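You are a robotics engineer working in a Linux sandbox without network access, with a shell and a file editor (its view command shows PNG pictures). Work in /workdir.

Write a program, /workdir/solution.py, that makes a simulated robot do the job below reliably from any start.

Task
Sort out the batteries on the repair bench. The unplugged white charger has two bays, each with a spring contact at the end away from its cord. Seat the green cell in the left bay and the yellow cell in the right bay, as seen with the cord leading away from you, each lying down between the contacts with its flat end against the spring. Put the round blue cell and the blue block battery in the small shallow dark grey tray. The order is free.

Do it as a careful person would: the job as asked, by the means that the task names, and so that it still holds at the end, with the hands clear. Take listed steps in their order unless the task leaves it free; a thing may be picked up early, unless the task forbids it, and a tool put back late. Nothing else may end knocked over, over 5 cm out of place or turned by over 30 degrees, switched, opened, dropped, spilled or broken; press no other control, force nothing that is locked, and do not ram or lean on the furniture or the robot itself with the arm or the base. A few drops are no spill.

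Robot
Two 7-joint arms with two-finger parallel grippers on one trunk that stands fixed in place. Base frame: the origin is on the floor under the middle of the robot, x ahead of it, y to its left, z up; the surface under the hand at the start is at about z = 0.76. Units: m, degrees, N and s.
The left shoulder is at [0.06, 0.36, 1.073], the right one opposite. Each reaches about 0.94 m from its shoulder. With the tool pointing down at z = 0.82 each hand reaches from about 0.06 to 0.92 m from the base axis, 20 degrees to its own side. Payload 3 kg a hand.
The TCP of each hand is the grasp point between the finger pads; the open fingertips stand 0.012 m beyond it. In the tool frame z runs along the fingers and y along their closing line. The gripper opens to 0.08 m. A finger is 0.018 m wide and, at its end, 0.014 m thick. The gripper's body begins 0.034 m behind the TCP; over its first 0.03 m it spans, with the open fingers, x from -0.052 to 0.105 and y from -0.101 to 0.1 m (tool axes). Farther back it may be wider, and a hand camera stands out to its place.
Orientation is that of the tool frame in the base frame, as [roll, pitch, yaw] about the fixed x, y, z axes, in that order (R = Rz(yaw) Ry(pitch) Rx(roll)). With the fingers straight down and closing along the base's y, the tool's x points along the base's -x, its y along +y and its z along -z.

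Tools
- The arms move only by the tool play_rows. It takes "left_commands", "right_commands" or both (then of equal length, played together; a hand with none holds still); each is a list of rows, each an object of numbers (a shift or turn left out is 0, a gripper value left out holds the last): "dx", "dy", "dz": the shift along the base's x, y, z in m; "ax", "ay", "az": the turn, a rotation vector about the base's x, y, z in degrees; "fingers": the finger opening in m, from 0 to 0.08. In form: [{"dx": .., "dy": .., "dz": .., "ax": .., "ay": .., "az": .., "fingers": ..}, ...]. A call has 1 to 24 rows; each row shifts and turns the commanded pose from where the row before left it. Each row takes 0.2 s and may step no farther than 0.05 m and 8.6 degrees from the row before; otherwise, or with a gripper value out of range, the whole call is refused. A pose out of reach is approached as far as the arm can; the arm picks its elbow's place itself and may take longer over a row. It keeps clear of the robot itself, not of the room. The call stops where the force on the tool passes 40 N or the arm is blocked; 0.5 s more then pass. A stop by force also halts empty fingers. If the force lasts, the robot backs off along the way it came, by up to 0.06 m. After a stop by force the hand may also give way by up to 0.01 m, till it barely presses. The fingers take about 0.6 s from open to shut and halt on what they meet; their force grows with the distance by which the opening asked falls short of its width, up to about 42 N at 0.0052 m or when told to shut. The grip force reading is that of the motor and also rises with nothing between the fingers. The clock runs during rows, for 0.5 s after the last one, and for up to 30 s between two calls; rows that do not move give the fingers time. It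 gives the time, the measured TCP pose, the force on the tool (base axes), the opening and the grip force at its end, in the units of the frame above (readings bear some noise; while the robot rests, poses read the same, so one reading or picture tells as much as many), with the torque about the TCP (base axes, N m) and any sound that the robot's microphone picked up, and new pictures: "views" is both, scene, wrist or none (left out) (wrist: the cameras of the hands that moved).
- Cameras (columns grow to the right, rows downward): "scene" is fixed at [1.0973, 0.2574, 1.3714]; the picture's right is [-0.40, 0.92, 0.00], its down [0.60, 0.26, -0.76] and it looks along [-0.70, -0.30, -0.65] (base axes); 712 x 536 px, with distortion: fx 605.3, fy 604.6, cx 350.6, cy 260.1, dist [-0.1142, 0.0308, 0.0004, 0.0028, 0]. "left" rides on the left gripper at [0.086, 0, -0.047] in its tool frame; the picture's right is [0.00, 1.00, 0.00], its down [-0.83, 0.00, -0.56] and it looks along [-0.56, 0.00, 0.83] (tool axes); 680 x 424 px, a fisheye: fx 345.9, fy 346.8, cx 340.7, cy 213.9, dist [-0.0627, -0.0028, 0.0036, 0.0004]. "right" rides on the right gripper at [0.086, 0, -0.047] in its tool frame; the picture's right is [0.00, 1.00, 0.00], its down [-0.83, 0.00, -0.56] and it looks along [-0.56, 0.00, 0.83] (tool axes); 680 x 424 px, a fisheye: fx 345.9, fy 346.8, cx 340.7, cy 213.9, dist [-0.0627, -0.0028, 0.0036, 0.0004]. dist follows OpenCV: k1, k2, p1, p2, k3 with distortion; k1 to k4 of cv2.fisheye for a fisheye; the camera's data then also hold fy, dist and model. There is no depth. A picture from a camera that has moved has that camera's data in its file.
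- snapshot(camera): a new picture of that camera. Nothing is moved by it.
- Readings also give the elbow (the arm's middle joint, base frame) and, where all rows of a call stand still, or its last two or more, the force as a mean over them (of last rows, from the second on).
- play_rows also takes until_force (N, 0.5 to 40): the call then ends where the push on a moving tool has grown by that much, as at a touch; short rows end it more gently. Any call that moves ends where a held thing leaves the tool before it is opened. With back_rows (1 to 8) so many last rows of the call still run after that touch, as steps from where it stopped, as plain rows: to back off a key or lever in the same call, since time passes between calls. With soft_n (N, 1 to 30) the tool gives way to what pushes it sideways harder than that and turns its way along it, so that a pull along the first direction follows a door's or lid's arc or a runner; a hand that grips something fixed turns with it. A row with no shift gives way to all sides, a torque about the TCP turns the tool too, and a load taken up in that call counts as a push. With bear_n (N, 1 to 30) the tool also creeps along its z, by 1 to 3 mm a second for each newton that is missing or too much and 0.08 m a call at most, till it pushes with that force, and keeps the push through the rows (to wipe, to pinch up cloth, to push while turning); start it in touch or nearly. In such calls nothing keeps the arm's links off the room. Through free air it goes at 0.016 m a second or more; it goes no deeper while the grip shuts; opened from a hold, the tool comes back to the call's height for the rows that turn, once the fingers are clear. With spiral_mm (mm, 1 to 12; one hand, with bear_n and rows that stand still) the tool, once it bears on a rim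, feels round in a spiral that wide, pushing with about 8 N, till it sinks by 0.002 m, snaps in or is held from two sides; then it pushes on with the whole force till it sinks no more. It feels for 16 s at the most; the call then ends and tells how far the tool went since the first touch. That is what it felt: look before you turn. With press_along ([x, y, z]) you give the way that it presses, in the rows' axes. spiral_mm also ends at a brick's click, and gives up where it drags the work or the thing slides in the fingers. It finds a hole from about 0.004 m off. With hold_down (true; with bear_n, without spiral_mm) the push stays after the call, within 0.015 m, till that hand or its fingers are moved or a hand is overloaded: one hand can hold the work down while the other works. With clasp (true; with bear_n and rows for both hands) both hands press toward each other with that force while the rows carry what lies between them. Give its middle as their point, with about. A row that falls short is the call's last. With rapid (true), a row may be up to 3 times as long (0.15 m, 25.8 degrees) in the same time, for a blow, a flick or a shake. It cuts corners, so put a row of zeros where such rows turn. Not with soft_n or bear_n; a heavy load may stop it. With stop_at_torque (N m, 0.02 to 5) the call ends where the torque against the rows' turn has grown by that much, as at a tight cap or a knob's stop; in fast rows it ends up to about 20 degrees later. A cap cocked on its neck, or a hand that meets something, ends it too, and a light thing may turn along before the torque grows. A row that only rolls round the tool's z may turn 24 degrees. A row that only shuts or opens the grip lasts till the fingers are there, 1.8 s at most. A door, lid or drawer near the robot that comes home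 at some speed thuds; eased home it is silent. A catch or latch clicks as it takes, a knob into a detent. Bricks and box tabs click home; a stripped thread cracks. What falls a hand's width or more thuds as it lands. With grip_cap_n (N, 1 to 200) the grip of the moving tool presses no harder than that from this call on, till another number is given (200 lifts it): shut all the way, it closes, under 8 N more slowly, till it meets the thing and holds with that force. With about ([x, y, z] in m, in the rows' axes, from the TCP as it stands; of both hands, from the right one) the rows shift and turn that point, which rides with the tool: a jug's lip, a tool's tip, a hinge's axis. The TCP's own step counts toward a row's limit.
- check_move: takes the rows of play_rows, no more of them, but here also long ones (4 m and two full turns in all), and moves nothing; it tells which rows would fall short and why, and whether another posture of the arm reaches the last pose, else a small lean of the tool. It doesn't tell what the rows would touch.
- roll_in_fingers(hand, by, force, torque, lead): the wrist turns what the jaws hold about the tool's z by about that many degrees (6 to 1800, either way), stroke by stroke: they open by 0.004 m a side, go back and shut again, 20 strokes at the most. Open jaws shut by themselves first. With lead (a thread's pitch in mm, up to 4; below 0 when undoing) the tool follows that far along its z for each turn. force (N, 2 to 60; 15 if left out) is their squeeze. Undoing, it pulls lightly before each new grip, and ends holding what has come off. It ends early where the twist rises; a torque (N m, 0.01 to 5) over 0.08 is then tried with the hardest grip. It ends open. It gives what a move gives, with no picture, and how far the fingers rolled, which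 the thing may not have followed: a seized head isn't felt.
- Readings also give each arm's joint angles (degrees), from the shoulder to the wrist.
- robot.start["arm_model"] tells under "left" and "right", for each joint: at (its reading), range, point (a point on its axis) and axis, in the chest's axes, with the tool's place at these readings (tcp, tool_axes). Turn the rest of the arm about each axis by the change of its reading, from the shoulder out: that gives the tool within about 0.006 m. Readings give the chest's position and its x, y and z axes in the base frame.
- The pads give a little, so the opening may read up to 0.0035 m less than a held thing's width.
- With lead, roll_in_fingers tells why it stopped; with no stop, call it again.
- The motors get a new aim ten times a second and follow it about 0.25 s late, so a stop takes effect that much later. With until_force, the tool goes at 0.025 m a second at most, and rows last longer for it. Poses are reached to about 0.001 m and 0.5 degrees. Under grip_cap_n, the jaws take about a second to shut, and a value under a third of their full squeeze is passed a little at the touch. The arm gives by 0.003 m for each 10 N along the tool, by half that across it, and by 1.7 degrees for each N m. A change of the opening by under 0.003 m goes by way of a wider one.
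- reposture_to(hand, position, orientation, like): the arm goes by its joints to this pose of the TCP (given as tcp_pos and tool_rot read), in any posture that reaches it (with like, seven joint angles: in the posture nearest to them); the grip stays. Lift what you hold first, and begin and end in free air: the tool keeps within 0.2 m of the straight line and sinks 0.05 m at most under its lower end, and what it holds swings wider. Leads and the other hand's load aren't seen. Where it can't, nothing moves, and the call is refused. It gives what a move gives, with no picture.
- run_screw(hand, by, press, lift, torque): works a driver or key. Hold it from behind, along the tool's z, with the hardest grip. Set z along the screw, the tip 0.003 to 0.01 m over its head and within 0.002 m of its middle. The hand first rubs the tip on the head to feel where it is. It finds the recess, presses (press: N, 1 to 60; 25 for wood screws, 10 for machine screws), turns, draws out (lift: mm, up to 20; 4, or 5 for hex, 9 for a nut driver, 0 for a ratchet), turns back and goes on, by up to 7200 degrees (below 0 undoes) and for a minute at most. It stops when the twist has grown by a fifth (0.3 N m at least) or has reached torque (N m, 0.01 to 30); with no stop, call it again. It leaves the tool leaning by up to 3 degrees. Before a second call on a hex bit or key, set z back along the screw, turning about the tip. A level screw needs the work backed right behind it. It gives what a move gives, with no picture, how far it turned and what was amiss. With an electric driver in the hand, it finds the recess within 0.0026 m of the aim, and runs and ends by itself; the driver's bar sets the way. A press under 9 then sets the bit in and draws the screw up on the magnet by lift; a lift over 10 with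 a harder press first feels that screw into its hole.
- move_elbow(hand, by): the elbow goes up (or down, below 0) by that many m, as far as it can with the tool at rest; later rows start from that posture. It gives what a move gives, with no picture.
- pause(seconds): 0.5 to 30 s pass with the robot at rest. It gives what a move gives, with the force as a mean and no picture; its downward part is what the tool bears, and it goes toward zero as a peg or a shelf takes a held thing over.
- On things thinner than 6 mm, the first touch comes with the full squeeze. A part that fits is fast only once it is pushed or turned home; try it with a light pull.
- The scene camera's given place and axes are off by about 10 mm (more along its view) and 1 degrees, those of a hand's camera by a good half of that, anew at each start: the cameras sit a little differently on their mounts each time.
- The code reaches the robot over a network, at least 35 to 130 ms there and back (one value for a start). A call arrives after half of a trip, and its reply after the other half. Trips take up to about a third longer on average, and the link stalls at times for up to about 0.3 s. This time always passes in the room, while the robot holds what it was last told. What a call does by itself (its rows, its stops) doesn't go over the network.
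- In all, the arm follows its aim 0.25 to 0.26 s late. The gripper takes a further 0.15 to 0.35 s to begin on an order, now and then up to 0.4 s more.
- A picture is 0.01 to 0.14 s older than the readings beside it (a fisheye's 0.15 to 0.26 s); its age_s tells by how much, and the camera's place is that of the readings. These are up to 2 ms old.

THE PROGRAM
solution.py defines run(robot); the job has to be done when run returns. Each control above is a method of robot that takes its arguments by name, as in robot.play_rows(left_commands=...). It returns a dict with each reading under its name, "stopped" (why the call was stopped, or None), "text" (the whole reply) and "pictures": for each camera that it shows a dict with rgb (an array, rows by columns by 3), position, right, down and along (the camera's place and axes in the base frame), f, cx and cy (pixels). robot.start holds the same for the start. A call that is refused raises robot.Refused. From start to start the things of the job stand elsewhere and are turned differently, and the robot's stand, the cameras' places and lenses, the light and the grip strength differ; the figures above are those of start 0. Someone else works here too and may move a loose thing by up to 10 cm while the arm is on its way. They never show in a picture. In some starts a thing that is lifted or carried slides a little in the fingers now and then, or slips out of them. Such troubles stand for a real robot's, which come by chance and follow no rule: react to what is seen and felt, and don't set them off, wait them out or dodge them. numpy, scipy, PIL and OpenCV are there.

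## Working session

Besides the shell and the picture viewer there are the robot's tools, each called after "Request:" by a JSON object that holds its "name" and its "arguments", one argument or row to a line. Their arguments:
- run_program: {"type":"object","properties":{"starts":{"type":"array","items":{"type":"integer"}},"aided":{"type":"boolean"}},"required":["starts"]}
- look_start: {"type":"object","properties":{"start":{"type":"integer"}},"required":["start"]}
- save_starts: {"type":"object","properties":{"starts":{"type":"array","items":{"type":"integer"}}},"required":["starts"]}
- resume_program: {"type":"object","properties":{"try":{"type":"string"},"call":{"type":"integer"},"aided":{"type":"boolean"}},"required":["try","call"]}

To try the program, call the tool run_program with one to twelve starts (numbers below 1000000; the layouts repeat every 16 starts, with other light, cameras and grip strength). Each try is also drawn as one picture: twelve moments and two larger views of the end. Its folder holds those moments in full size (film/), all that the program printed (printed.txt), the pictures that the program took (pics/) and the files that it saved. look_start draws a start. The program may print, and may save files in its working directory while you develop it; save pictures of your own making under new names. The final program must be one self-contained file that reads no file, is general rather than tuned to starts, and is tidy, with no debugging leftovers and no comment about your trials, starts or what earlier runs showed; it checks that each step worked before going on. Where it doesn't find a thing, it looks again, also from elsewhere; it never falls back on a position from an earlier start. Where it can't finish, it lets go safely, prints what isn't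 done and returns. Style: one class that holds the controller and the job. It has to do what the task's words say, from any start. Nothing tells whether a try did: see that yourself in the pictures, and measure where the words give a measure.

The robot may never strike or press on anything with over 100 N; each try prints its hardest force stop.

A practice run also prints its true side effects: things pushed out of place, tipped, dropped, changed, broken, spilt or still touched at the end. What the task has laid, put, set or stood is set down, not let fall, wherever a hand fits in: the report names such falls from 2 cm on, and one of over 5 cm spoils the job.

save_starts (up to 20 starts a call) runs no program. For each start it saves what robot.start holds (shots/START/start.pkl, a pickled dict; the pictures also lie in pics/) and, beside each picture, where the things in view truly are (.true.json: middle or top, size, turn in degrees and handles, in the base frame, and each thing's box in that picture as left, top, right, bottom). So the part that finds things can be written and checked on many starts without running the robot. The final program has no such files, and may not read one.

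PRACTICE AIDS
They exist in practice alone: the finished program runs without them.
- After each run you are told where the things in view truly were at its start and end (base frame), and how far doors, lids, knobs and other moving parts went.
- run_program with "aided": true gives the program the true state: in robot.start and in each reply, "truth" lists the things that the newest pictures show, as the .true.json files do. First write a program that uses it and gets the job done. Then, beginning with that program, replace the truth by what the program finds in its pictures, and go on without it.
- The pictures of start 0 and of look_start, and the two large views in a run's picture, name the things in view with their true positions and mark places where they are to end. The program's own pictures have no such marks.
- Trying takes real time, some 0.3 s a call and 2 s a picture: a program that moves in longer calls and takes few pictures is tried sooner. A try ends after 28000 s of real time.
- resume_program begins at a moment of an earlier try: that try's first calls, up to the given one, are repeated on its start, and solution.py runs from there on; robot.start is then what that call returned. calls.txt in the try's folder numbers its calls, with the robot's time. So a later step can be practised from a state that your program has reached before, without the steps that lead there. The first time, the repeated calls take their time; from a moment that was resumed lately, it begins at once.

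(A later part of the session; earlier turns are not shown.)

Request:
{"name": "run_program", "arguments": {
  "starts": [160,161,162,163,164,165,166,167,168,169,170,171]
}}

```text
start 160: the program ran to its end; ended at 458 s after 296 calls; force stops 0; side effects: none; picture: runs/032_start160/film.png
truly, at the start (base frame, m): rechargeable cell middle [0.717, 0.187, 0.767], turned -129.0 degrees; left charger bay top [0.758, -0.025, 0.786], turned -90.0 degrees; rechargeable cell middle [0.71, -0.18, 0.767], turned -90.0 degrees; right charger bay top [0.758, -0.075, 0.786], turned -90.0 degrees; rechargeable cell middle [0.632, -0.185, 0.767], turned 111.0 degrees; cell tray top [0.477, 0.128, 0.764], turned -35.0 degrees; block battery middle [0.654, 0.119, 0.784], turned -179.0 degrees; right spring contact middle [0.733, -0.075, 0.793], slid to -0.0 (shut 0.0, open 0.005); left spring contact middle [0.733, -0.025, 0.793], slid to -0.0 (shut 0.0, open 0.005); battery charger middle [0.78, -0.05, 0.779], turned -90.0 degrees; cell tray middle [0.477, 0.128, 0.766], turned -35.0 degrees; pliers middle [0.774, 0.525, 0.768], turned -62.0 degrees; open pedal shell middle [0.89, 0.345, 0.778], turned -114.0 degrees; pedal circuit board middle [0.915, 0.2, 0.77], turned -86.0 degrees
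truly, at the end (base frame, m): rechargeable cell middle [0.759, -0.025, 0.793], turned -90.0 degrees; left charger bay top [0.759, -0.025, 0.786], turned -90.0 degrees; rechargeable cell middle [0.76, -0.074, 0.793], turned -90.0 degrees; right charger bay top [0.759, -0.075, 0.786], turned -90.0 degrees; rechargeable cell middle [0.487, 0.117, 0.771], turned 145.0 degrees; cell tray top [0.477, 0.128, 0.764], turned -35.0 degrees; block battery middle [0.464, 0.135, 0.788], turned -125.0 degrees
truly, parts that move: right spring contact slides from 0 (shut) to 5 (open) mm: -0 at the start, -0 to 2.7 on the way, 2 at the end; left spring contact slides from 0 (shut) to 5 (open) mm: -0 at the start, -0 to 2.7 on the way, 1.9 at the end; tool drawer slides from 0 (shut) to 320 (open) mm: 0 at the start, 0 to 0 on the way, 0 at the end; lead drawer slides from 0 (shut) to 320 (open) mm: 0 at the start, 0 to 0 on the way, 0 at the end; disc player play key slides from 0 (shut) to 2 (open) mm: -0 at the start, -0 to -0 on the way, -0 at the end; heat knob turns from 0 (shut) to 270 (open) degrees: 0 at the start, 0 to 0 on the way, 0 at the end
All four batteries are in place.

start 161: the program ran to its end; ended at 426 s after 296 calls; force stops 0; side effects: none; picture: runs/032_start161/film.png
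truly, at the start (base frame, m): rechargeable cell middle [0.697, 0.184, 0.767], turned -150.0 degrees; left charger bay top [0.758, -0.025, 0.786], turned -90.0 degrees; rechargeable cell middle [0.71, -0.18, 0.767], turned -90.0 degrees; right charger bay top [0.758, -0.075, 0.786], turned -90.0 degrees; rechargeable cell middle [0.635, -0.161, 0.767], turned 4.0 degrees; cell tray top [0.541, -0.232, 0.764], turned 45.0 degrees; block battery middle [0.473, 0.103, 0.784], turned 120.0 degrees; cell tray middle [0.541, -0.232, 0.766], turned 45.0 degrees; left spring contact middle [0.733, -0.025, 0.793], slid to -0.0 (shut 0.0, open 0.005); right spring contact middle [0.733, -0.075, 0.793], slid to -0.0 (shut 0.0, open 0.005); lead drawer middle [0.58, -0.385, 0.623], slid to 0.0 (shut 0.0, open 0.32)
truly, at the end (base frame, m): rechargeable cell middle [0.76, -0.025, 0.793], turned -90.0 degrees; left charger bay top [0.759, -0.025, 0.786], turned -90.0 degrees; rechargeable cell middle [0.759, -0.075, 0.793], turned -90.0 degrees; right charger bay top [0.759, -0.075, 0.786], turned -90.0 degrees; rechargeable cell middle [0.55, -0.224, 0.771], turned 46.0 degrees; cell tray top [0.541, -0.232, 0.764], turned 45.0 degrees; block battery middle [0.53, -0.242, 0.788], turned 136.0 degrees; cell tray middle [0.541, -0.232, 0.766], turned 45.0 degrees
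truly, parts that move: left spring contact slides from 0 (shut) to 5 (open) mm: -0 at the start, -0 to 2.3 on the way, 1.9 at the end; right spring contact slides from 0 (shut) to 5 (open) mm: -0 at the start, -0 to 2.4 on the way, 2 at the end; lead drawer slides from 0 (shut) to 320 (open) mm: 0 at the start, 0 to 0 on the way, 0 at the end; tool drawer slides from 0 (shut) to 320 (open) mm: 0 at the start, 0 to 0 on the way, 0 at the end; soldering station switch turns from -12 (shut) to 12 (open) degrees: -12 at the start, -12 to -12 on the way, -12 at the end; heat knob turns from 0 (shut) to 270 (open) degrees: 0 at the start, 0 to 0 on the way, 0 at the end; disc player play key slides from 0 (shut) to 2 (open) mm: -0 at the start, -0 to -0 on the way, -0 at the end
All four batteries are in place.

start 162: the program ran to its end; ended at 501 s after 302 calls; force stops 0; side effects: none; picture: runs/032_start162/film.png
truly, at the start (base frame, m): rechargeable cell middle [0.706, 0.219, 0.767], turned 161.0 degrees; left charger bay top [0.758, 0.025, 0.786], turned -90.0 degrees; rechargeable cell middle [0.691, -0.127, 0.767], turned -32.0 degrees; right charger bay top [0.758, -0.025, 0.786], turned -90.0 degrees; rechargeable cell middle [0.61, -0.13, 0.767], turned -90.0 degrees; cell tray top [0.598, 0.162, 0.764], turned 104.0 degrees; block battery middle [0.458, 0.339, 0.784], turned -114.0 degrees; right spring contact middle [0.733, -0.025, 0.793], slid to -0.0 (shut 0.0, open 0.005); cell tray middle [0.598, 0.162, 0.766], turned 104.0 degrees; left spring contact middle [0.733, 0.025, 0.793], slid to -0.0 (shut 0.0, open 0.005); battery charger middle [0.78, 0.0, 0.779], turned -90.0 degrees; lead drawer middle [0.58, -0.335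, 0.623], slid to 0.0 (shut 0.0, open 0.32); lesson disc middle [0.895, -0.345, 0.761], turned -50.0 degrees
truly, at the end (base frame, m): rechargeable cell middle [0.759, 0.025, 0.793], turned -91.0 degrees; left charger bay top [0.759, 0.025, 0.786], turned -91.0 degrees; rechargeable cell middle [0.758, -0.024, 0.793], turned -91.0 degrees; right charger bay top [0.758, -0.025, 0.786], turned -91.0 degrees; rechargeable cell middle [0.603, 0.147, 0.771], turned -77.0 degrees; cell tray top [0.598, 0.162, 0.764], turned 104.0 degrees; block battery middle [0.596, 0.176, 0.788], turned -167.0 degrees
truly, parts that move: right spring contact slides from 0 (shut) to 5 (open) mm: -0 at the start, -0 to 2.2 on the way, 2 at the end; left spring contact slides from 0 (shut) to 5 (open) mm: -0 at the start, -0 to 2.2 on the way, 1.9 at the end; lead drawer slides from 0 (shut) to 320 (open) mm: 0 at the start, 0 to 0 on the way, 0 at the end; soldering station switch turns from -12 (shut) to 12 (open) degrees: -12 at the start, -12 to -12 on the way, -12 at the end; heat knob turns from 0 (shut) to 270 (open) degrees: 0 at the start, 0 to 0 on the way, 0 at the end; tool drawer slides from 0 (shut) to 320 (open) mm: 0 at the start, 0 to 0 on the way, 0 at the end; disc player lid turns from 0 (shut) to 95 (open) degrees: -0 at the start, -0 to -0 on the way, -0 at the end
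All four batteries are in place.

start 163: the program ran to its end; ended at 391 s after 261 calls; force stops 0; side effects: none; picture: runs/032_start163/film.png
truly, at the start (base frame, m): rechargeable cell middle [0.666, 0.228, 0.767], turned 134.0 degrees; left charger bay top [0.708, 0.075, 0.786], turned -90.0 degrees; rechargeable cell middle [0.644, -0.06, 0.767], turned 47.0 degrees; right charger bay top [0.708, 0.025, 0.786], turned -90.0 degrees; rechargeable cell middle [0.572, -0.067, 0.767], turned -92.0 degrees; cell tray top [0.457, -0.024, 0.764], turned -110.0 degrees; block battery middle [0.415, 0.165, 0.784], turned -131.0 degrees; right spring contact middle [0.683, 0.025, 0.793], slid to -0.0 (shut 0.0, open 0.005); cell tray middle [0.457, -0.024, 0.766], turned -110.0 degrees; left spring contact middle [0.683, 0.075, 0.793], slid to -0.0 (shut 0.0, open 0.005); battery charger middle [0.73, 0.05, 0.779], turned -90.0 degrees; lesson disc middle [0.845, -0.295, 0.761], turned -50.0 degrees; music disc middle [0.9, -0.165, 0.761], turned -90.0 degrees; pedal circuit board middle [0.865, 0.3, 0.77], turned -86.0 degrees; open pedal shell middle [0.84, 0.445, 0.778], turned -114.0 degrees; battery charger cord middle [0.929, 0.051, 0.784]
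truly, at the end (base frame, m): rechargeable cell middle [0.708, 0.075, 0.793], turned -91.0 degrees; left charger bay top [0.708, 0.075, 0.786], turned -91.0 degrees; rechargeable cell middle [0.707, 0.025, 0.793], turned -91.0 degrees; right charger bay top [0.707, 0.025, 0.786], turned -91.0 degrees; rechargeable cell middle [0.453, -0.038, 0.771], turned -110.0 degrees; cell tray top [0.457, -0.024, 0.764], turned -110.0 degrees; block battery middle [0.463, -0.01, 0.788], turned 160.0 degrees
truly, parts that move: right spring contact slides from 0 (shut) to 5 (open) mm: -0 at the start, -0 to 2.8 on the way, 2 at the end; left spring contact slides from 0 (shut) to 5 (open) mm: -0 at the start, -0 to 2.2 on the way, 1.9 at the end; lead drawer slides from 0 (shut) to 320 (open) mm: 0 at the start, 0 to 0 on the way, 0 at the end; tool drawer slides from 0 (shut) to 320 (open) mm: 0 at the start, 0 to 0 on the way, 0 at the end; soldering station switch turns from -12 (shut) to 12 (open) degrees: -12 at the start, -12 to -12 on the way, -12 at the end; heat knob turns from 0 (shut) to 270 (open) degrees: 0 at the start, 0 to 0 on the way, 0 at the end
All four batteries are in place.

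start 164: the program ran to its end; ended at 592 s after 407 calls; force stops 0; side effects: none; picture: runs/032_start164/film.png
truly, at the start (base frame, m): rechargeable cell middle [0.644, 0.196, 0.767], turned 17.0 degrees; left charger bay top [0.708, -0.025, 0.786], turned -90.0 degrees; rechargeable cell middle [0.66, -0.18, 0.767], turned -90.0 degrees; right charger bay top [0.708, -0.075, 0.786], turned -90.0 degrees; rechargeable cell middle [0.594, -0.162, 0.767], turned 94.0 degrees; cell tray top [0.419, -0.01, 0.764], turned 85.0 degrees; block battery middle [0.675, 0.284, 0.784], turned -173.0 degrees; left spring contact middle [0.683, -0.025, 0.793], slid to -0.0 (shut 0.0, open 0.005); right spring contact middle [0.683, -0.075, 0.793], slid to -0.0 (shut 0.0, open 0.005); pedal circuit board middle [0.865, 0.2, 0.77], turned -86.0 degrees; battery charger middle [0.73, -0.05, 0.779], turned -90.0 degrees; cell tray middle [0.419, -0.01, 0.766], turned 85.0 degrees; open pedal shell middle [0.84, 0.345, 0.778], turned -114.0 degrees; tool drawer middle [0.53, 0.285, 0.623], slid to 0.0 (shut 0.0, open 0.32); pliers middle [0.724, 0.525, 0.768], turned -62.0 degrees; heat knob middle [0.99, 0.235, 0.822], turned to 0.0 degrees (shut 0.0, open 270.0)
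truly, at the end (base frame, m): rechargeable cell middle [0.708, -0.026, 0.793], turned 90.0 degrees; left charger bay top [0.708, -0.025, 0.786], turned -90.0 degrees; rechargeable cell middle [0.708, -0.074, 0.793], turned -90.0 degrees; right charger bay top [0.708, -0.075, 0.786], turned -90.0 degrees; rechargeable cell middle [0.418, -0.023, 0.771], turned 85.0 degrees; cell tray top [0.419, -0.01, 0.764], turned 85.0 degrees; block battery middle [0.421, 0.004, 0.788], turned 174.0 degrees
truly, parts that move: left spring contact slides from 0 (shut) to 5 (open) mm: -0 at the start, -0 to 2.4 on the way, 1.9 at the end; right spring contact slides from 0 (shut) to 5 (open) mm: -0 at the start, -0 to 2.1 on the way, 2 at the end; tool drawer slides from 0 (shut) to 320 (open) mm: 0 at the start, 0 to 0 on the way, 0 at the end; heat knob turns from 0 (shut) to 270 (open) degrees: 0 at the start, 0 to 0 on the way, 0 at the end; lead drawer slides from 0 (shut) to 320 (open) mm: 0 at the start, 0 to 0 on the way, 0 at the end; disc player lid turns from 0 (shut) to 95 (open) degrees: -0 at the start, -0 to -0 on the way, -0 at the end; disc player play key slides from 0 (shut) to 2 (open) mm: -0 at the start, -0 to -0 on the way, -0 at the end; soldering station switch turns from -12 (shut) to 12 (open) degrees: -12 at the start, -12 to -12 on the way, -12 at the end
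The block battery: the hand does not reach its pose.
The green cell: it slipped out of the fingers.
The green cell: it slipped out of the fingers.
The yellow cell: it slipped out of the fingers.
The yellow cell: it slipped out of the fingers.
All four batteries are in place.

start 165: the program ran to its end; ended at 490 s after 309 calls; force stops 0; side effects: none; picture: runs/032_start165/film.png
truly, at the start (base frame, m): rechargeable cell middle [0.743, 0.175, 0.767], turned 107.0 degrees; left charger bay top [0.808, 0.075, 0.786], turned -90.0 degrees; rechargeable cell middle [0.76, -0.08, 0.767], turned -90.0 degrees; right charger bay top [0.808, 0.025, 0.786], turned -90.0 degrees; rechargeable cell middle [0.692, -0.063, 0.767], turned -174.0 degrees; cell tray top [0.574, 0.216, 0.764], turned -172.0 degrees; block battery middle [0.731, 0.281, 0.784], turned 40.0 degrees; cell tray middle [0.574, 0.216, 0.766], turned -172.0 degrees; right spring contact middle [0.783, 0.025, 0.793], slid to -0.0 (shut 0.0, open 0.005); left spring contact middle [0.783, 0.075, 0.793], slid to -0.0 (shut 0.0, open 0.005); battery charger middle [0.83, 0.05, 0.779], turned -90.0 degrees; lesson disc middle [0.945, -0.295, 0.761], turned -50.0 degrees; lead drawer middle [0.63, -0.285, 0.623], slid to 0.0 (shut 0.0, open 0.32); music disc middle [1.0, -0.165, 0.761], turned -90.0 degrees; tool drawer middle [0.63, 0.385, 0.623], slid to 0.0 (shut 0.0, open 0.32); string packet middle [0.87, -0.51, 0.763], turned -73.0 degrees
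truly, at the end (base frame, m): rechargeable cell middle [0.809, 0.074, 0.793], turned -90.0 degrees; left charger bay top [0.808, 0.075, 0.786], turned -90.0 degrees; rechargeable cell middle [0.808, 0.024, 0.793], turned -90.0 degrees; right charger bay top [0.808, 0.025, 0.786], turned -90.0 degrees; rechargeable cell middle [0.56, 0.213, 0.771], turned -172.0 degrees; cell tray top [0.574, 0.216, 0.764], turned -172.0 degrees; block battery middle [0.59, 0.218, 0.788], turned 98.0 degrees
truly, parts that move: right spring contact slides from 0 (shut) to 5 (open) mm: -0 at the start, -0 to 2.5 on the way, 2 at the end; left spring contact slides from 0 (shut) to 5 (open) mm: -0 at the start, -0 to 2.2 on the way, 2 at the end; lead drawer slides from 0 (shut) to 320 (open) mm: 0 at the start, 0 to 0 on the way, 0 at the end; tool drawer slides from 0 (shut) to 320 (open) mm: 0 at the start, 0 to 0 on the way, 0 at the end; heat knob turns from 0 (shut) to 270 (open) degrees: 0 at the start, 0 to 0 on the way, 0 at the end; disc player play key slides from 0 (shut) to 2 (open) mm: -0 at the start, -0 to -0 on the way, -0 at the end; disc player stop key slides from 0 (shut) to 2 (open) mm: -0 at the start, -0 to -0 on the way, -0 at the end
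The yellow cell: it is no longer where it was.
All four batteries are in place.

start 166: the program ran to its end; ended at 389 s after 255 calls; force stops 0; side effects: none; picture: runs/032_start166/film.png
truly, at the start (base frame, m): rechargeable cell middle [0.648, 0.163, 0.767], turned -54.0 degrees; left charger bay top [0.708, -0.025, 0.786], turned -90.0 degrees; rechargeable cell middle [0.645, -0.177, 0.767], turned -156.0 degrees; right charger bay top [0.708, -0.075, 0.786], turned -90.0 degrees; rechargeable cell middle [0.562, -0.163, 0.767], turned -38.0 degrees; cell tray top [0.555, 0.028, 0.764], turned -86.0 degrees; block battery middle [0.771, 0.171, 0.784], turned -159.0 degrees; right spring contact middle [0.683, -0.075, 0.793], slid to -0.0 (shut 0.0, open 0.005); cell tray middle [0.555, 0.028, 0.766], turned -86.0 degrees; left spring contact middle [0.683, -0.025, 0.793], slid to -0.0 (shut 0.0, open 0.005); battery charger middle [0.73, -0.05, 0.779], turned -90.0 degrees; lesson disc middle [0.845, -0.395, 0.761], turned -50.0 degrees; music disc middle [0.9, -0.265, 0.761], turned -90.0 degrees; tool drawer middle [0.53, 0.285, 0.623], slid to 0.0 (shut 0.0, open 0.32)
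truly, at the end (base frame, m): rechargeable cell middle [0.709, -0.027, 0.793], turned -90.0 degrees; left charger bay top [0.709, -0.025, 0.786], turned -90.0 degrees; rechargeable cell middle [0.709, -0.075, 0.793], turned -90.0 degrees; right charger bay top [0.709, -0.075, 0.786], turned -90.0 degrees; rechargeable cell middle [0.559, 0.014, 0.771], turned -85.0 degrees; cell tray top [0.555, 0.028, 0.764], turned -86.0 degrees; block battery middle [0.554, 0.043, 0.788], turned -176.0 degrees
truly, parts that move: right spring contact slides from 0 (shut) to 5 (open) mm: -0 at the start, -0 to 2.5 on the way, 1.9 at the end; left spring contact slides from 0 (shut) to 5 (open) mm: -0 at the start, -0 to 2.5 on the way, 1.9 at the end; tool drawer slides from 0 (shut) to 320 (open) mm: 0 at the start, 0 to 0 on the way, 0 at the end; disc player lid turns from 0 (shut) to 95 (open) degrees: -0 at the start, -0 to -0 on the way, -0 at the end; lead drawer slides from 0 (shut) to 320 (open) mm: 0 at the start, 0 to 0 on the way, 0 at the end; soldering station switch turns from -12 (shut) to 12 (open) degrees: -12 at the start, -12 to -12 on the way, -12 at the end; heat knob turns from 0 (shut) to 270 (open) degrees: 0 at the start, 0 to 0 on the way, 0 at the end
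All four batteries are in place.

start 167: the program ran to its end; ended at 455 s after 294 calls; force stops 0; side effects: none; picture: runs/032_start167/film.png
truly, at the start (base frame, m): rechargeable cell middle [0.676, 0.163, 0.767], turned -96.0 degrees; left charger bay top [0.708, 0.025, 0.786], turned -90.0 degrees; rechargeable cell middle [0.679, -0.124, 0.767], turned -38.0 degrees; right charger bay top [0.708, -0.025, 0.786], turned -90.0 degrees; rechargeable cell middle [0.56, -0.13, 0.767], turned -90.0 degrees; cell tray top [0.572, 0.046, 0.764], turned -136.0 degrees; block battery middle [0.557, 0.318, 0.784], turned 174.0 degrees; cell tray middle [0.572, 0.046, 0.766], turned -136.0 degrees; left spring contact middle [0.683, 0.025, 0.793], slid to -0.0 (shut 0.0, open 0.005); open pedal shell middle [0.84, 0.395, 0.778], turned -114.0 degrees; pedal circuit board middle [0.865, 0.25, 0.77], turned -86.0 degrees; right spring contact middle [0.683, -0.025, 0.793], slid to -0.0 (shut 0.0, open 0.005); battery charger middle [0.73, 0.0, 0.779], turned -90.0 degrees; tool drawer middle [0.53, 0.335, 0.623], slid to 0.0 (shut 0.0, open 0.32); pliers middle [0.724, 0.575, 0.768], turned -62.0 degrees; heat knob middle [0.99, 0.285, 0.822], turned to 0.0 degrees (shut 0.0, open 270.0)
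truly, at the end (base frame, m): rechargeable cell middle [0.709, 0.025, 0.793], turned -90.0 degrees; left charger bay top [0.709, 0.025, 0.786], turned -90.0 degrees; rechargeable cell middle [0.709, -0.024, 0.793], turned -90.0 degrees; right charger bay top [0.709, -0.025, 0.786], turned -90.0 degrees; rechargeable cell middle [0.56, 0.034, 0.771], turned -136.0 degrees; cell tray top [0.573, 0.046, 0.764], turned -136.0 degrees; block battery middle [0.584, 0.051, 0.788], turned 134.0 degrees
truly, parts that move: left spring contact slides from 0 (shut) to 5 (open) mm: -0 at the start, -0 to 2.2 on the way, 1.9 at the end; right spring contact slides from 0 (shut) to 5 (open) mm: -0 at the start, -0 to 2.8 on the way, 2 at the end; tool drawer slides from 0 (shut) to 320 (open) mm: 0 at the start, 0 to 0 on the way, 0 at the end; heat knob turns from 0 (shut) to 270 (open) degrees: 0 at the start, 0 to 0 on the way, 0 at the end; lead drawer slides from 0 (shut) to 320 (open) mm: 0 at the start, 0 to 0 on the way, 0 at the end; disc player lid turns from 0 (shut) to 95 (open) degrees: -0 at the start, -0 to -0 on the way, -0 at the end
All four batteries are in place.

start 168: the program ran to its end; ended at 666 s after 462 calls; force stops 0; side effects: none; picture: runs/032_start168/film.png
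truly, at the start (base frame, m): rechargeable cell middle [0.777, 0.216, 0.767], turned 95.0 degrees; left charger bay top [0.808, 0.025, 0.786], turned -90.0 degrees; rechargeable cell middle [0.764, -0.148, 0.767], turned -99.0 degrees; right charger bay top [0.808, -0.025, 0.786], turned -90.0 degrees; rechargeable cell middle [0.66, -0.13, 0.767], turned -90.0 degrees; cell tray top [0.522, 0.178, 0.764], turned -133.0 degrees; block battery middle [0.488, 0.089, 0.784], turned 60.0 degrees; cell tray middle [0.522, 0.178, 0.766], turned -133.0 degrees; right spring contact middle [0.783, -0.025, 0.793], slid to -0.0 (shut 0.0, open 0.005); tool drawer middle [0.63, 0.335, 0.623], slid to 0.0 (shut 0.0, open 0.32); left spring contact middle [0.783, 0.025, 0.793], slid to -0.0 (shut 0.0, open 0.005)
truly, at the end (base frame, m): rechargeable cell middle [0.81, 0.023, 0.793], turned -90.0 degrees; left charger bay top [0.81, 0.024, 0.786], turned -90.0 degrees; rechargeable cell middle [0.811, -0.026, 0.793], turned -90.0 degrees; right charger bay top [0.81, -0.026, 0.786], turned -90.0 degrees; rechargeable cell middle [0.512, 0.167, 0.771], turned -134.0 degrees; cell tray top [0.522, 0.178, 0.764], turned -133.0 degrees; block battery middle [0.533, 0.189, 0.788], turned 136.0 degrees
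truly, parts that move: right spring contact slides from 0 (shut) to 5 (open) mm: -0 at the start, -0 to 2.8 on the way, 2 at the end; tool drawer slides from 0 (shut) to 320 (open) mm: 0 at the start, 0 to 0 on the way, 0 at the end; left spring contact slides from 0 (shut) to 5 (open) mm: -0 at the start, -0 to 2.6 on the way, 1.9 at the end; lead drawer slides from 0 (shut) to 320 (open) mm: 0 at the start, 0 to 0 on the way, 0 at the end; cleaning cupboard door turns from 0 (shut) to 100 (open) degrees: 0 at the start, 0 to 0 on the way, 0 at the end; soldering station switch turns from -12 (shut) to 12 (open) degrees: -12 at the start, -12 to -12 on the way, -12 at the end; heat knob turns from 0 (shut) to 270 (open) degrees: 0 at the start, 0 to 0 on the way, 0 at the end; disc player lid turns from 0 (shut) to 95 (open) degrees: -0 at the start, -0 to -0 on the way, -0 at the end
The blue cell: it slipped out of the fingers.
The green cell: it slipped out of the fingers.
The yellow cell: it did not go down into its bay.
All four batteries are in place.

start 169: the program ran to its end; ended at 437 s after 280 calls; force stops 0; side effects: none; picture: runs/032_start169/film.png
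truly, at the start (base frame, m): rechargeable cell middle [0.677, 0.165, 0.767], turned -40.0 degrees; left charger bay top [0.708, 0.025, 0.786], turned -90.0 degrees; rechargeable cell middle [0.673, -0.105, 0.767], turned 39.0 degrees; right charger bay top [0.708, -0.025, 0.786], turned -90.0 degrees; rechargeable cell middle [0.593, -0.122, 0.767], turned 121.0 degrees; cell tray top [0.395, 0.033, 0.764], turned 107.0 degrees; block battery middle [0.747, 0.125, 0.784], turned -117.0 degrees; right spring contact middle [0.683, -0.025, 0.793], slid to -0.0 (shut 0.0, open 0.005); left spring contact middle [0.683, 0.025, 0.793], slid to -0.0 (shut 0.0, open 0.005); battery charger middle [0.73, 0.0, 0.779], turned -90.0 degrees; lesson disc middle [0.845, -0.345, 0.761], turned -50.0 degrees; music disc middle [0.9, -0.215, 0.761], turned -90.0 degrees; cell tray middle [0.395, 0.033, 0.766], turned 107.0 degrees
truly, at the end (base frame, m): rechargeable cell middle [0.708, 0.024, 0.793], turned -90.0 degrees; left charger bay top [0.708, 0.024, 0.786], turned -90.0 degrees; rechargeable cell middle [0.709, -0.025, 0.793], turned -90.0 degrees; right charger bay top [0.708, -0.026, 0.786], turned -90.0 degrees; rechargeable cell middle [0.398, 0.02, 0.771], turned 107.0 degrees; cell tray top [0.395, 0.033, 0.764], turned 107.0 degrees; block battery middle [0.39, 0.046, 0.788], turned -164.0 degrees
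truly, parts that move: right spring contact slides from 0 (shut) to 5 (open) mm: -0 at the start, -0 to 2.3 on the way, 2 at the end; left spring contact slides from 0 (shut) to 5 (open) mm: -0 at the start, -0 to 2.2 on the way, 1.9 at the end; lead drawer slides from 0 (shut) to 320 (open) mm: 0 at the start, 0 to 0 on the way, 0 at the end; tool drawer slides from 0 (shut) to 320 (open) mm: 0 at the start, 0 to 0 on the way, 0 at the end; soldering station switch turns from -12 (shut) to 12 (open) degrees: -12 at the start, -12 to -12 on the way, -12 at the end; heat knob turns from 0 (shut) to 270 (open) degrees: 0 at the start, 0 to 0 on the way, 0 at the end; disc player play key slides from 0 (shut) to 2 (open) mm: -0 at the start, -0 to -0 on the way, -0 at the end
All four batteries are in place.

start 170: the program ran to its end; ended at 525 s after 332 calls; force stops 0; side effects: none; picture: runs/032_start170/film.png
truly, at the start (base frame, m): rechargeable cell middle [0.767, 0.17, 0.767], turned 116.0 degrees; left charger bay top [0.808, 0.025, 0.786], turned -90.0 degrees; rechargeable cell middle [0.785, -0.104, 0.767], turned 156.0 degrees; right charger bay top [0.808, -0.025, 0.786], turned -90.0 degrees; rechargeable cell middle [0.689, -0.124, 0.767], turned 38.0 degrees; cell tray top [0.509, -0.021, 0.764], turned -151.0 degrees; block battery middle [0.748, 0.283, 0.784], turned 65.0 degrees; left spring contact middle [0.783, 0.025, 0.793], slid to -0.0 (shut 0.0, open 0.005); cell tray middle [0.509, -0.021, 0.766], turned -151.0 degrees; right spring contact middle [0.783, -0.025, 0.793], slid to -0.0 (shut 0.0, open 0.005); tool drawer middle [0.63, 0.335, 0.623], slid to 0.0 (shut 0.0, open 0.32); battery charger middle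 [0.83, 0.0, 0.779], turned -90.0 degrees; open pedal shell middle [0.94, 0.395, 0.778], turned -114.0 degrees; pedal circuit board middle [0.965, 0.25, 0.77], turned -86.0 degrees; lead drawer middle [0.63, -0.335, 0.623], slid to 0.0 (shut 0.0, open 0.32); pliers middle [0.824, 0.575, 0.768], turned -62.0 degrees
truly, at the end (base frame, m): rechargeable cell middle [0.811, 0.025, 0.793], turned -90.0 degrees; left charger bay top [0.811, 0.025, 0.786], turned -90.0 degrees; rechargeable cell middle [0.811, -0.024, 0.793], turned -90.0 degrees; right charger bay top [0.811, -0.025, 0.786], turned -90.0 degrees; rechargeable cell middle [0.524, -0.014, 0.771], turned 29.0 degrees; cell tray top [0.509, -0.021, 0.764], turned -151.0 degrees; block battery middle [0.496, -0.029, 0.788], turned -60.0 degrees
truly, parts that move: left spring contact slides from 0 (shut) to 5 (open) mm: -0 at the start, -0 to 2.5 on the way, 1.9 at the end; right spring contact slides from 0 (shut) to 5 (open) mm: -0 at the start, -0 to 2.1 on the way, 2 at the end; tool drawer slides from 0 (shut) to 320 (open) mm: 0 at the start, 0 to 0 on the way, 0 at the end; lead drawer slides from 0 (shut) to 320 (open) mm: 0 at the start, 0 to 0 on the way, 0 at the end; heat knob turns from 0 (shut) to 270 (open) degrees: 0 at the start, 0 to 0 on the way, 0 at the end; soldering station switch turns from -12 (shut) to 12 (open) degrees: -12 at the start, -12 to -12 on the way, -12 at the end; disc player lid turns from 0 (shut) to 95 (open) degrees: -0 at the start, -0 to -0 on the way, -0 at the end
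All four batteries are in place.

start 171: the program ran to its end; ended at 400 s after 264 calls; force stops 0; side effects: none; picture: runs/032_start171/film.png
truly, at the start (base frame, m): rechargeable cell middle [0.718, 0.099, 0.767], turned -20.0 degrees; left charger bay top [0.758, -0.025, 0.786], turned -90.0 degrees; rechargeable cell middle [0.71, -0.18, 0.767], turned -90.0 degrees; right charger bay top [0.758, -0.075, 0.786], turned -90.0 degrees; rechargeable cell middle [0.64, -0.165, 0.767], turned 62.0 degrees; cell tray top [0.439, -0.059, 0.764], turned 119.0 degrees; block battery middle [0.496, 0.065, 0.784], turned 18.0 degrees; right spring contact middle [0.733, -0.075, 0.793], slid to -0.0 (shut 0.0, open 0.005); left spring contact middle [0.733, -0.025, 0.793], slid to -0.0 (shut 0.0, open 0.005); cell tray middle [0.439, -0.059, 0.766], turned 119.0 degrees; battery charger middle [0.78, -0.05, 0.779], turned -90.0 degrees; lesson disc middle [0.895, -0.395, 0.761], turned -50.0 degrees; lead drawer middle [0.58, -0.385, 0.623], slid to 0.0 (shut 0.0, open 0.32); music disc middle [0.95, -0.265, 0.761], turned -90.0 degrees; tool drawer middle [0.58, 0.285, 0.623], slid to 0.0 (shut 0.0, open 0.32)
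truly, at the end (base frame, m): rechargeable cell middle [0.758, -0.027, 0.793], turned -90.0 degrees; left charger bay top [0.758, -0.025, 0.786], turned -90.0 degrees; rechargeable cell middle [0.758, -0.073, 0.793], turned -90.0 degrees; right charger bay top [0.758, -0.075, 0.786], turned -90.0 degrees; rechargeable cell middle [0.445, -0.07, 0.771], turned 119.0 degrees; cell tray top [0.439, -0.059, 0.764], turned 119.0 degrees; block battery middle [0.432, -0.046, 0.788], turned 29.0 degrees
truly, parts that move: right spring contact slides from 0 (shut) to 5 (open) mm: -0 at the start, -0 to 2.7 on the way, 2 at the end; left spring contact slides from 0 (shut) to 5 (open) mm: -0 at the start, -0 to 2.2 on the way, 1.9 at the end; lead drawer slides from 0 (shut) to 320 (open) mm: 0 at the start, 0 to 0 on the way, 0 at the end; tool drawer slides from 0 (shut) to 320 (open) mm: 0 at the start, 0 to 0 on the way, 0 at the end; soldering station switch turns from -12 (shut) to 12 (open) degrees: -12 at the start, -12 to -12 on the way, -12 at the end; disc player play key slides from 0 (shut) to 2 (open) mm: -0 at the start, -0 to -0 on the way, -0 at the end
All four batteries are in place.
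```

```bash
cd /workdir && python pv.py 032 164:708,-25,708,-75 168:810,24,810,-26 && cp v/a.png v/pol32.png; cat runs/032_start168/printed.txt; ls runs/032_start168 runs/032_start168/film; ls runs/032_start168/pics | grep png | wc -l
```

```text
The blue cell: it slipped out of the fingers.
The green cell: it slipped out of the fingers.
The yellow cell: it did not go down into its bay.
All four batteries are in place.
runs/032_start168:
calls.txt
film
film.png
pics
printed.txt
solution.py

runs/032_start168/film:
00_0s.png
01_23s.png
02_60s.png
03_83s.png
04_121s.png
05_157s.png
06_222s.png
07_277s.png
08_387s.png
09_479s.png
10_624s.png
11_666s.png
83
```

View /workdir/v/pol32.png

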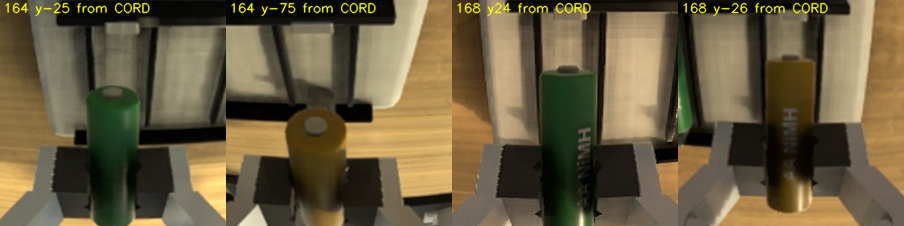

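View /workdir/runs/032_start168/film.png

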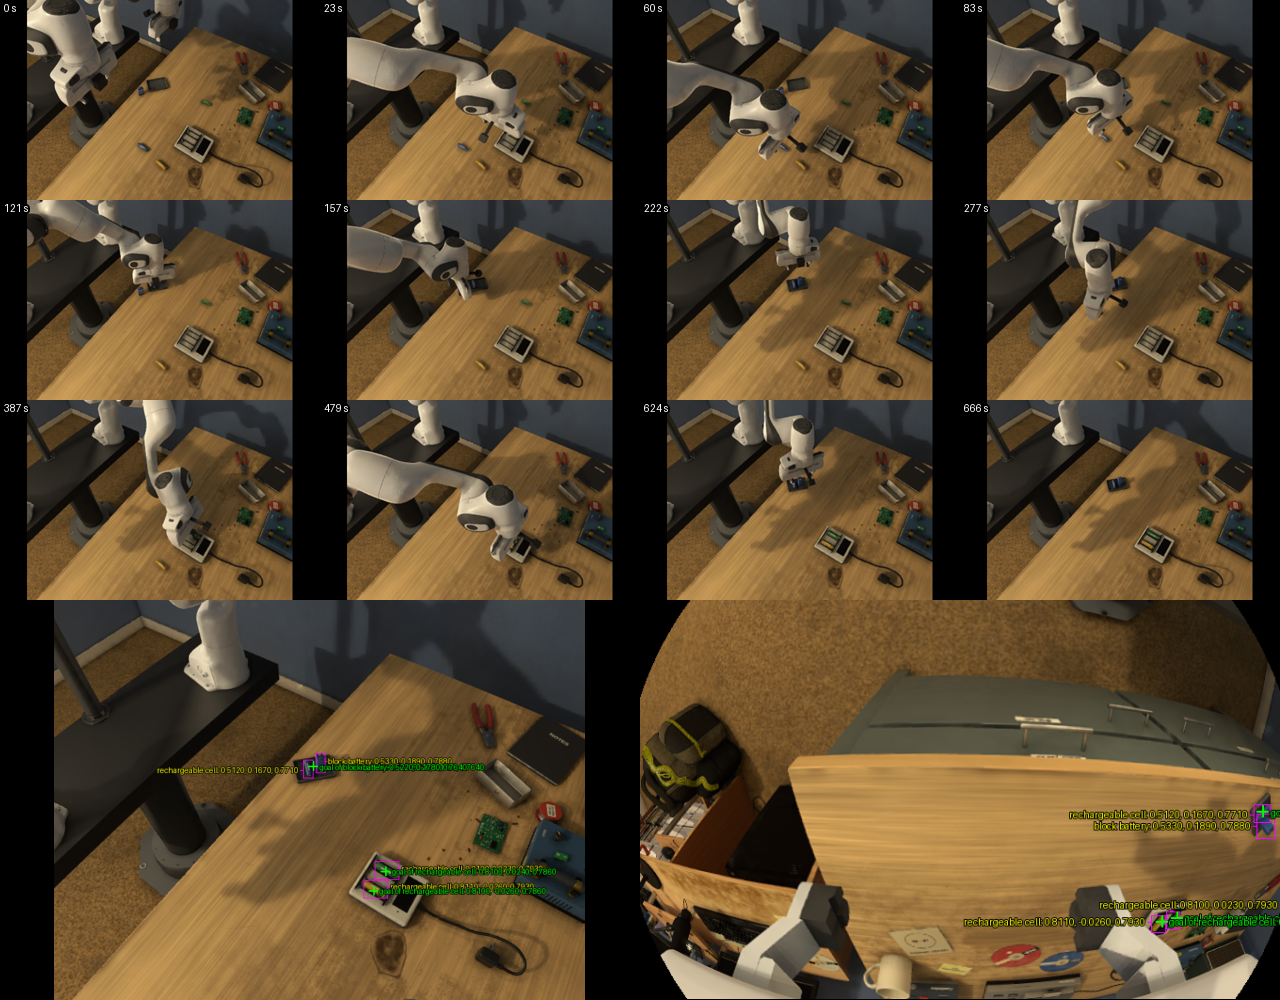

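```bash
cd /workdir && md5sum solution.py runs/032_start171/solution.py runs/031_start148/solution.py && python -m py_compile solution.py && wc -l solution.py && grep -nE "^(import|from|class|def) " solution.py | head -60; echo ---; grep -nEi "open\(|pickle|truth|imwrite|\.save\(|debug|start [0-9]|earlier run|trial" solution.py; echo ---; cat runs/031_start*/printed.txt runs/032_start*/printed.txt | sed 's/^The [a-z ]*: //' | sort | uniq -c; grep -l slipped runs/031_start*/printed.txt runs/032_start*/printed.txt | wc -l
```

```text
fc612648b89bbf2c1ea2f6e94e51e407  solution.py
fc612648b89bbf2c1ea2f6e94e51e407  runs/032_start171/solution.py
fc612648b89bbf2c1ea2f6e94e51e407  runs/031_start148/solution.py
1509 solution.py
10:from contextlib import suppress
11:from itertools import chain, islice, product
12:from operator import itemgetter
13:from types import SimpleNamespace
15:import cv2
16:import numpy as np
17:from numpy.linalg import inv, norm
18:from scipy.optimize import least_squares
19:from scipy.spatial.transform import Rotation
142:def frame(position=(0, 0, 0), turn=(0, 0, 0)):
150:def transform(pose, points):
154:def raised(pose, height):
158:def nudged(pose, change, axes=np.eye(3)):
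165:def difference(start, end):
171:def bearing(vector):
175:def wrapped(angle):
179:def unit(vectors):
183:def turn_between(start, end):
189:def levelled(pose, height=None):
195:def tilt_of(pose):
199:def span(hand, place):
204:def box_points(boxes, spacing):
218:def fingers_at(opening):
224:def make_thing(name, size, pose):
239:def moved_to(thing, pose):
243:def corners_of(thing):
247:def could_be_same(thing, other):
254:def solid_of(thing):
264:def over(points, boxes, margin):
270:def rays_hit(origin, rays, boxes, length=np.inf):
278:def solve(residuals, spread):
290:def lens_gain(picture, angle):
294:def project(view, points):
305:def pixel_rays(view, pixels):
315:def sample(image, pixels):
322:def disc(radius):
326:def grown(mask, radius):
330:def rim_of(view, points, count):
342:def silhouette(view, points):
348:def tints(rgb):
354:def white_balanced(rgb, clear):
364:def colour_masks(rgb):
374:def make_view(picture, mount, tool, opening):
389:def seen_from(view, pose):
393:def along_sight(view, pose, height):
401:def in_sight(view, points, solids):
412:def share_in_sight(view, thing, solids):
416:def mirrors(view, thing, points):
423:def outline(view, thing, solids, reach):
446:def align(thing, rims, spread, axes, reach):
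471:def colour_share(view, thing, solids, scales):
482:def agreement(view, thing, solids):
492:def track(thing, views, solids, spread, axes=np.eye(3), reach=16):
502:def best_match(view, image, body, holes, yaws, heights):
526:def patches(view, colour):
538:def could_rest(place, support, charger):
545:def middle_ray(view, patch):
550:def overlap(view, thing, patch):
557:def explanations(view, colour, patch, charger):
573:def leaning_guesses(cell, views):
---
---
     24 All four batteries are in place.
      1 it did not go down into its bay.
      6 it is no longer where it was.
     22 it slipped out of the fingers.
      1 the hand does not reach its pose.
9
```

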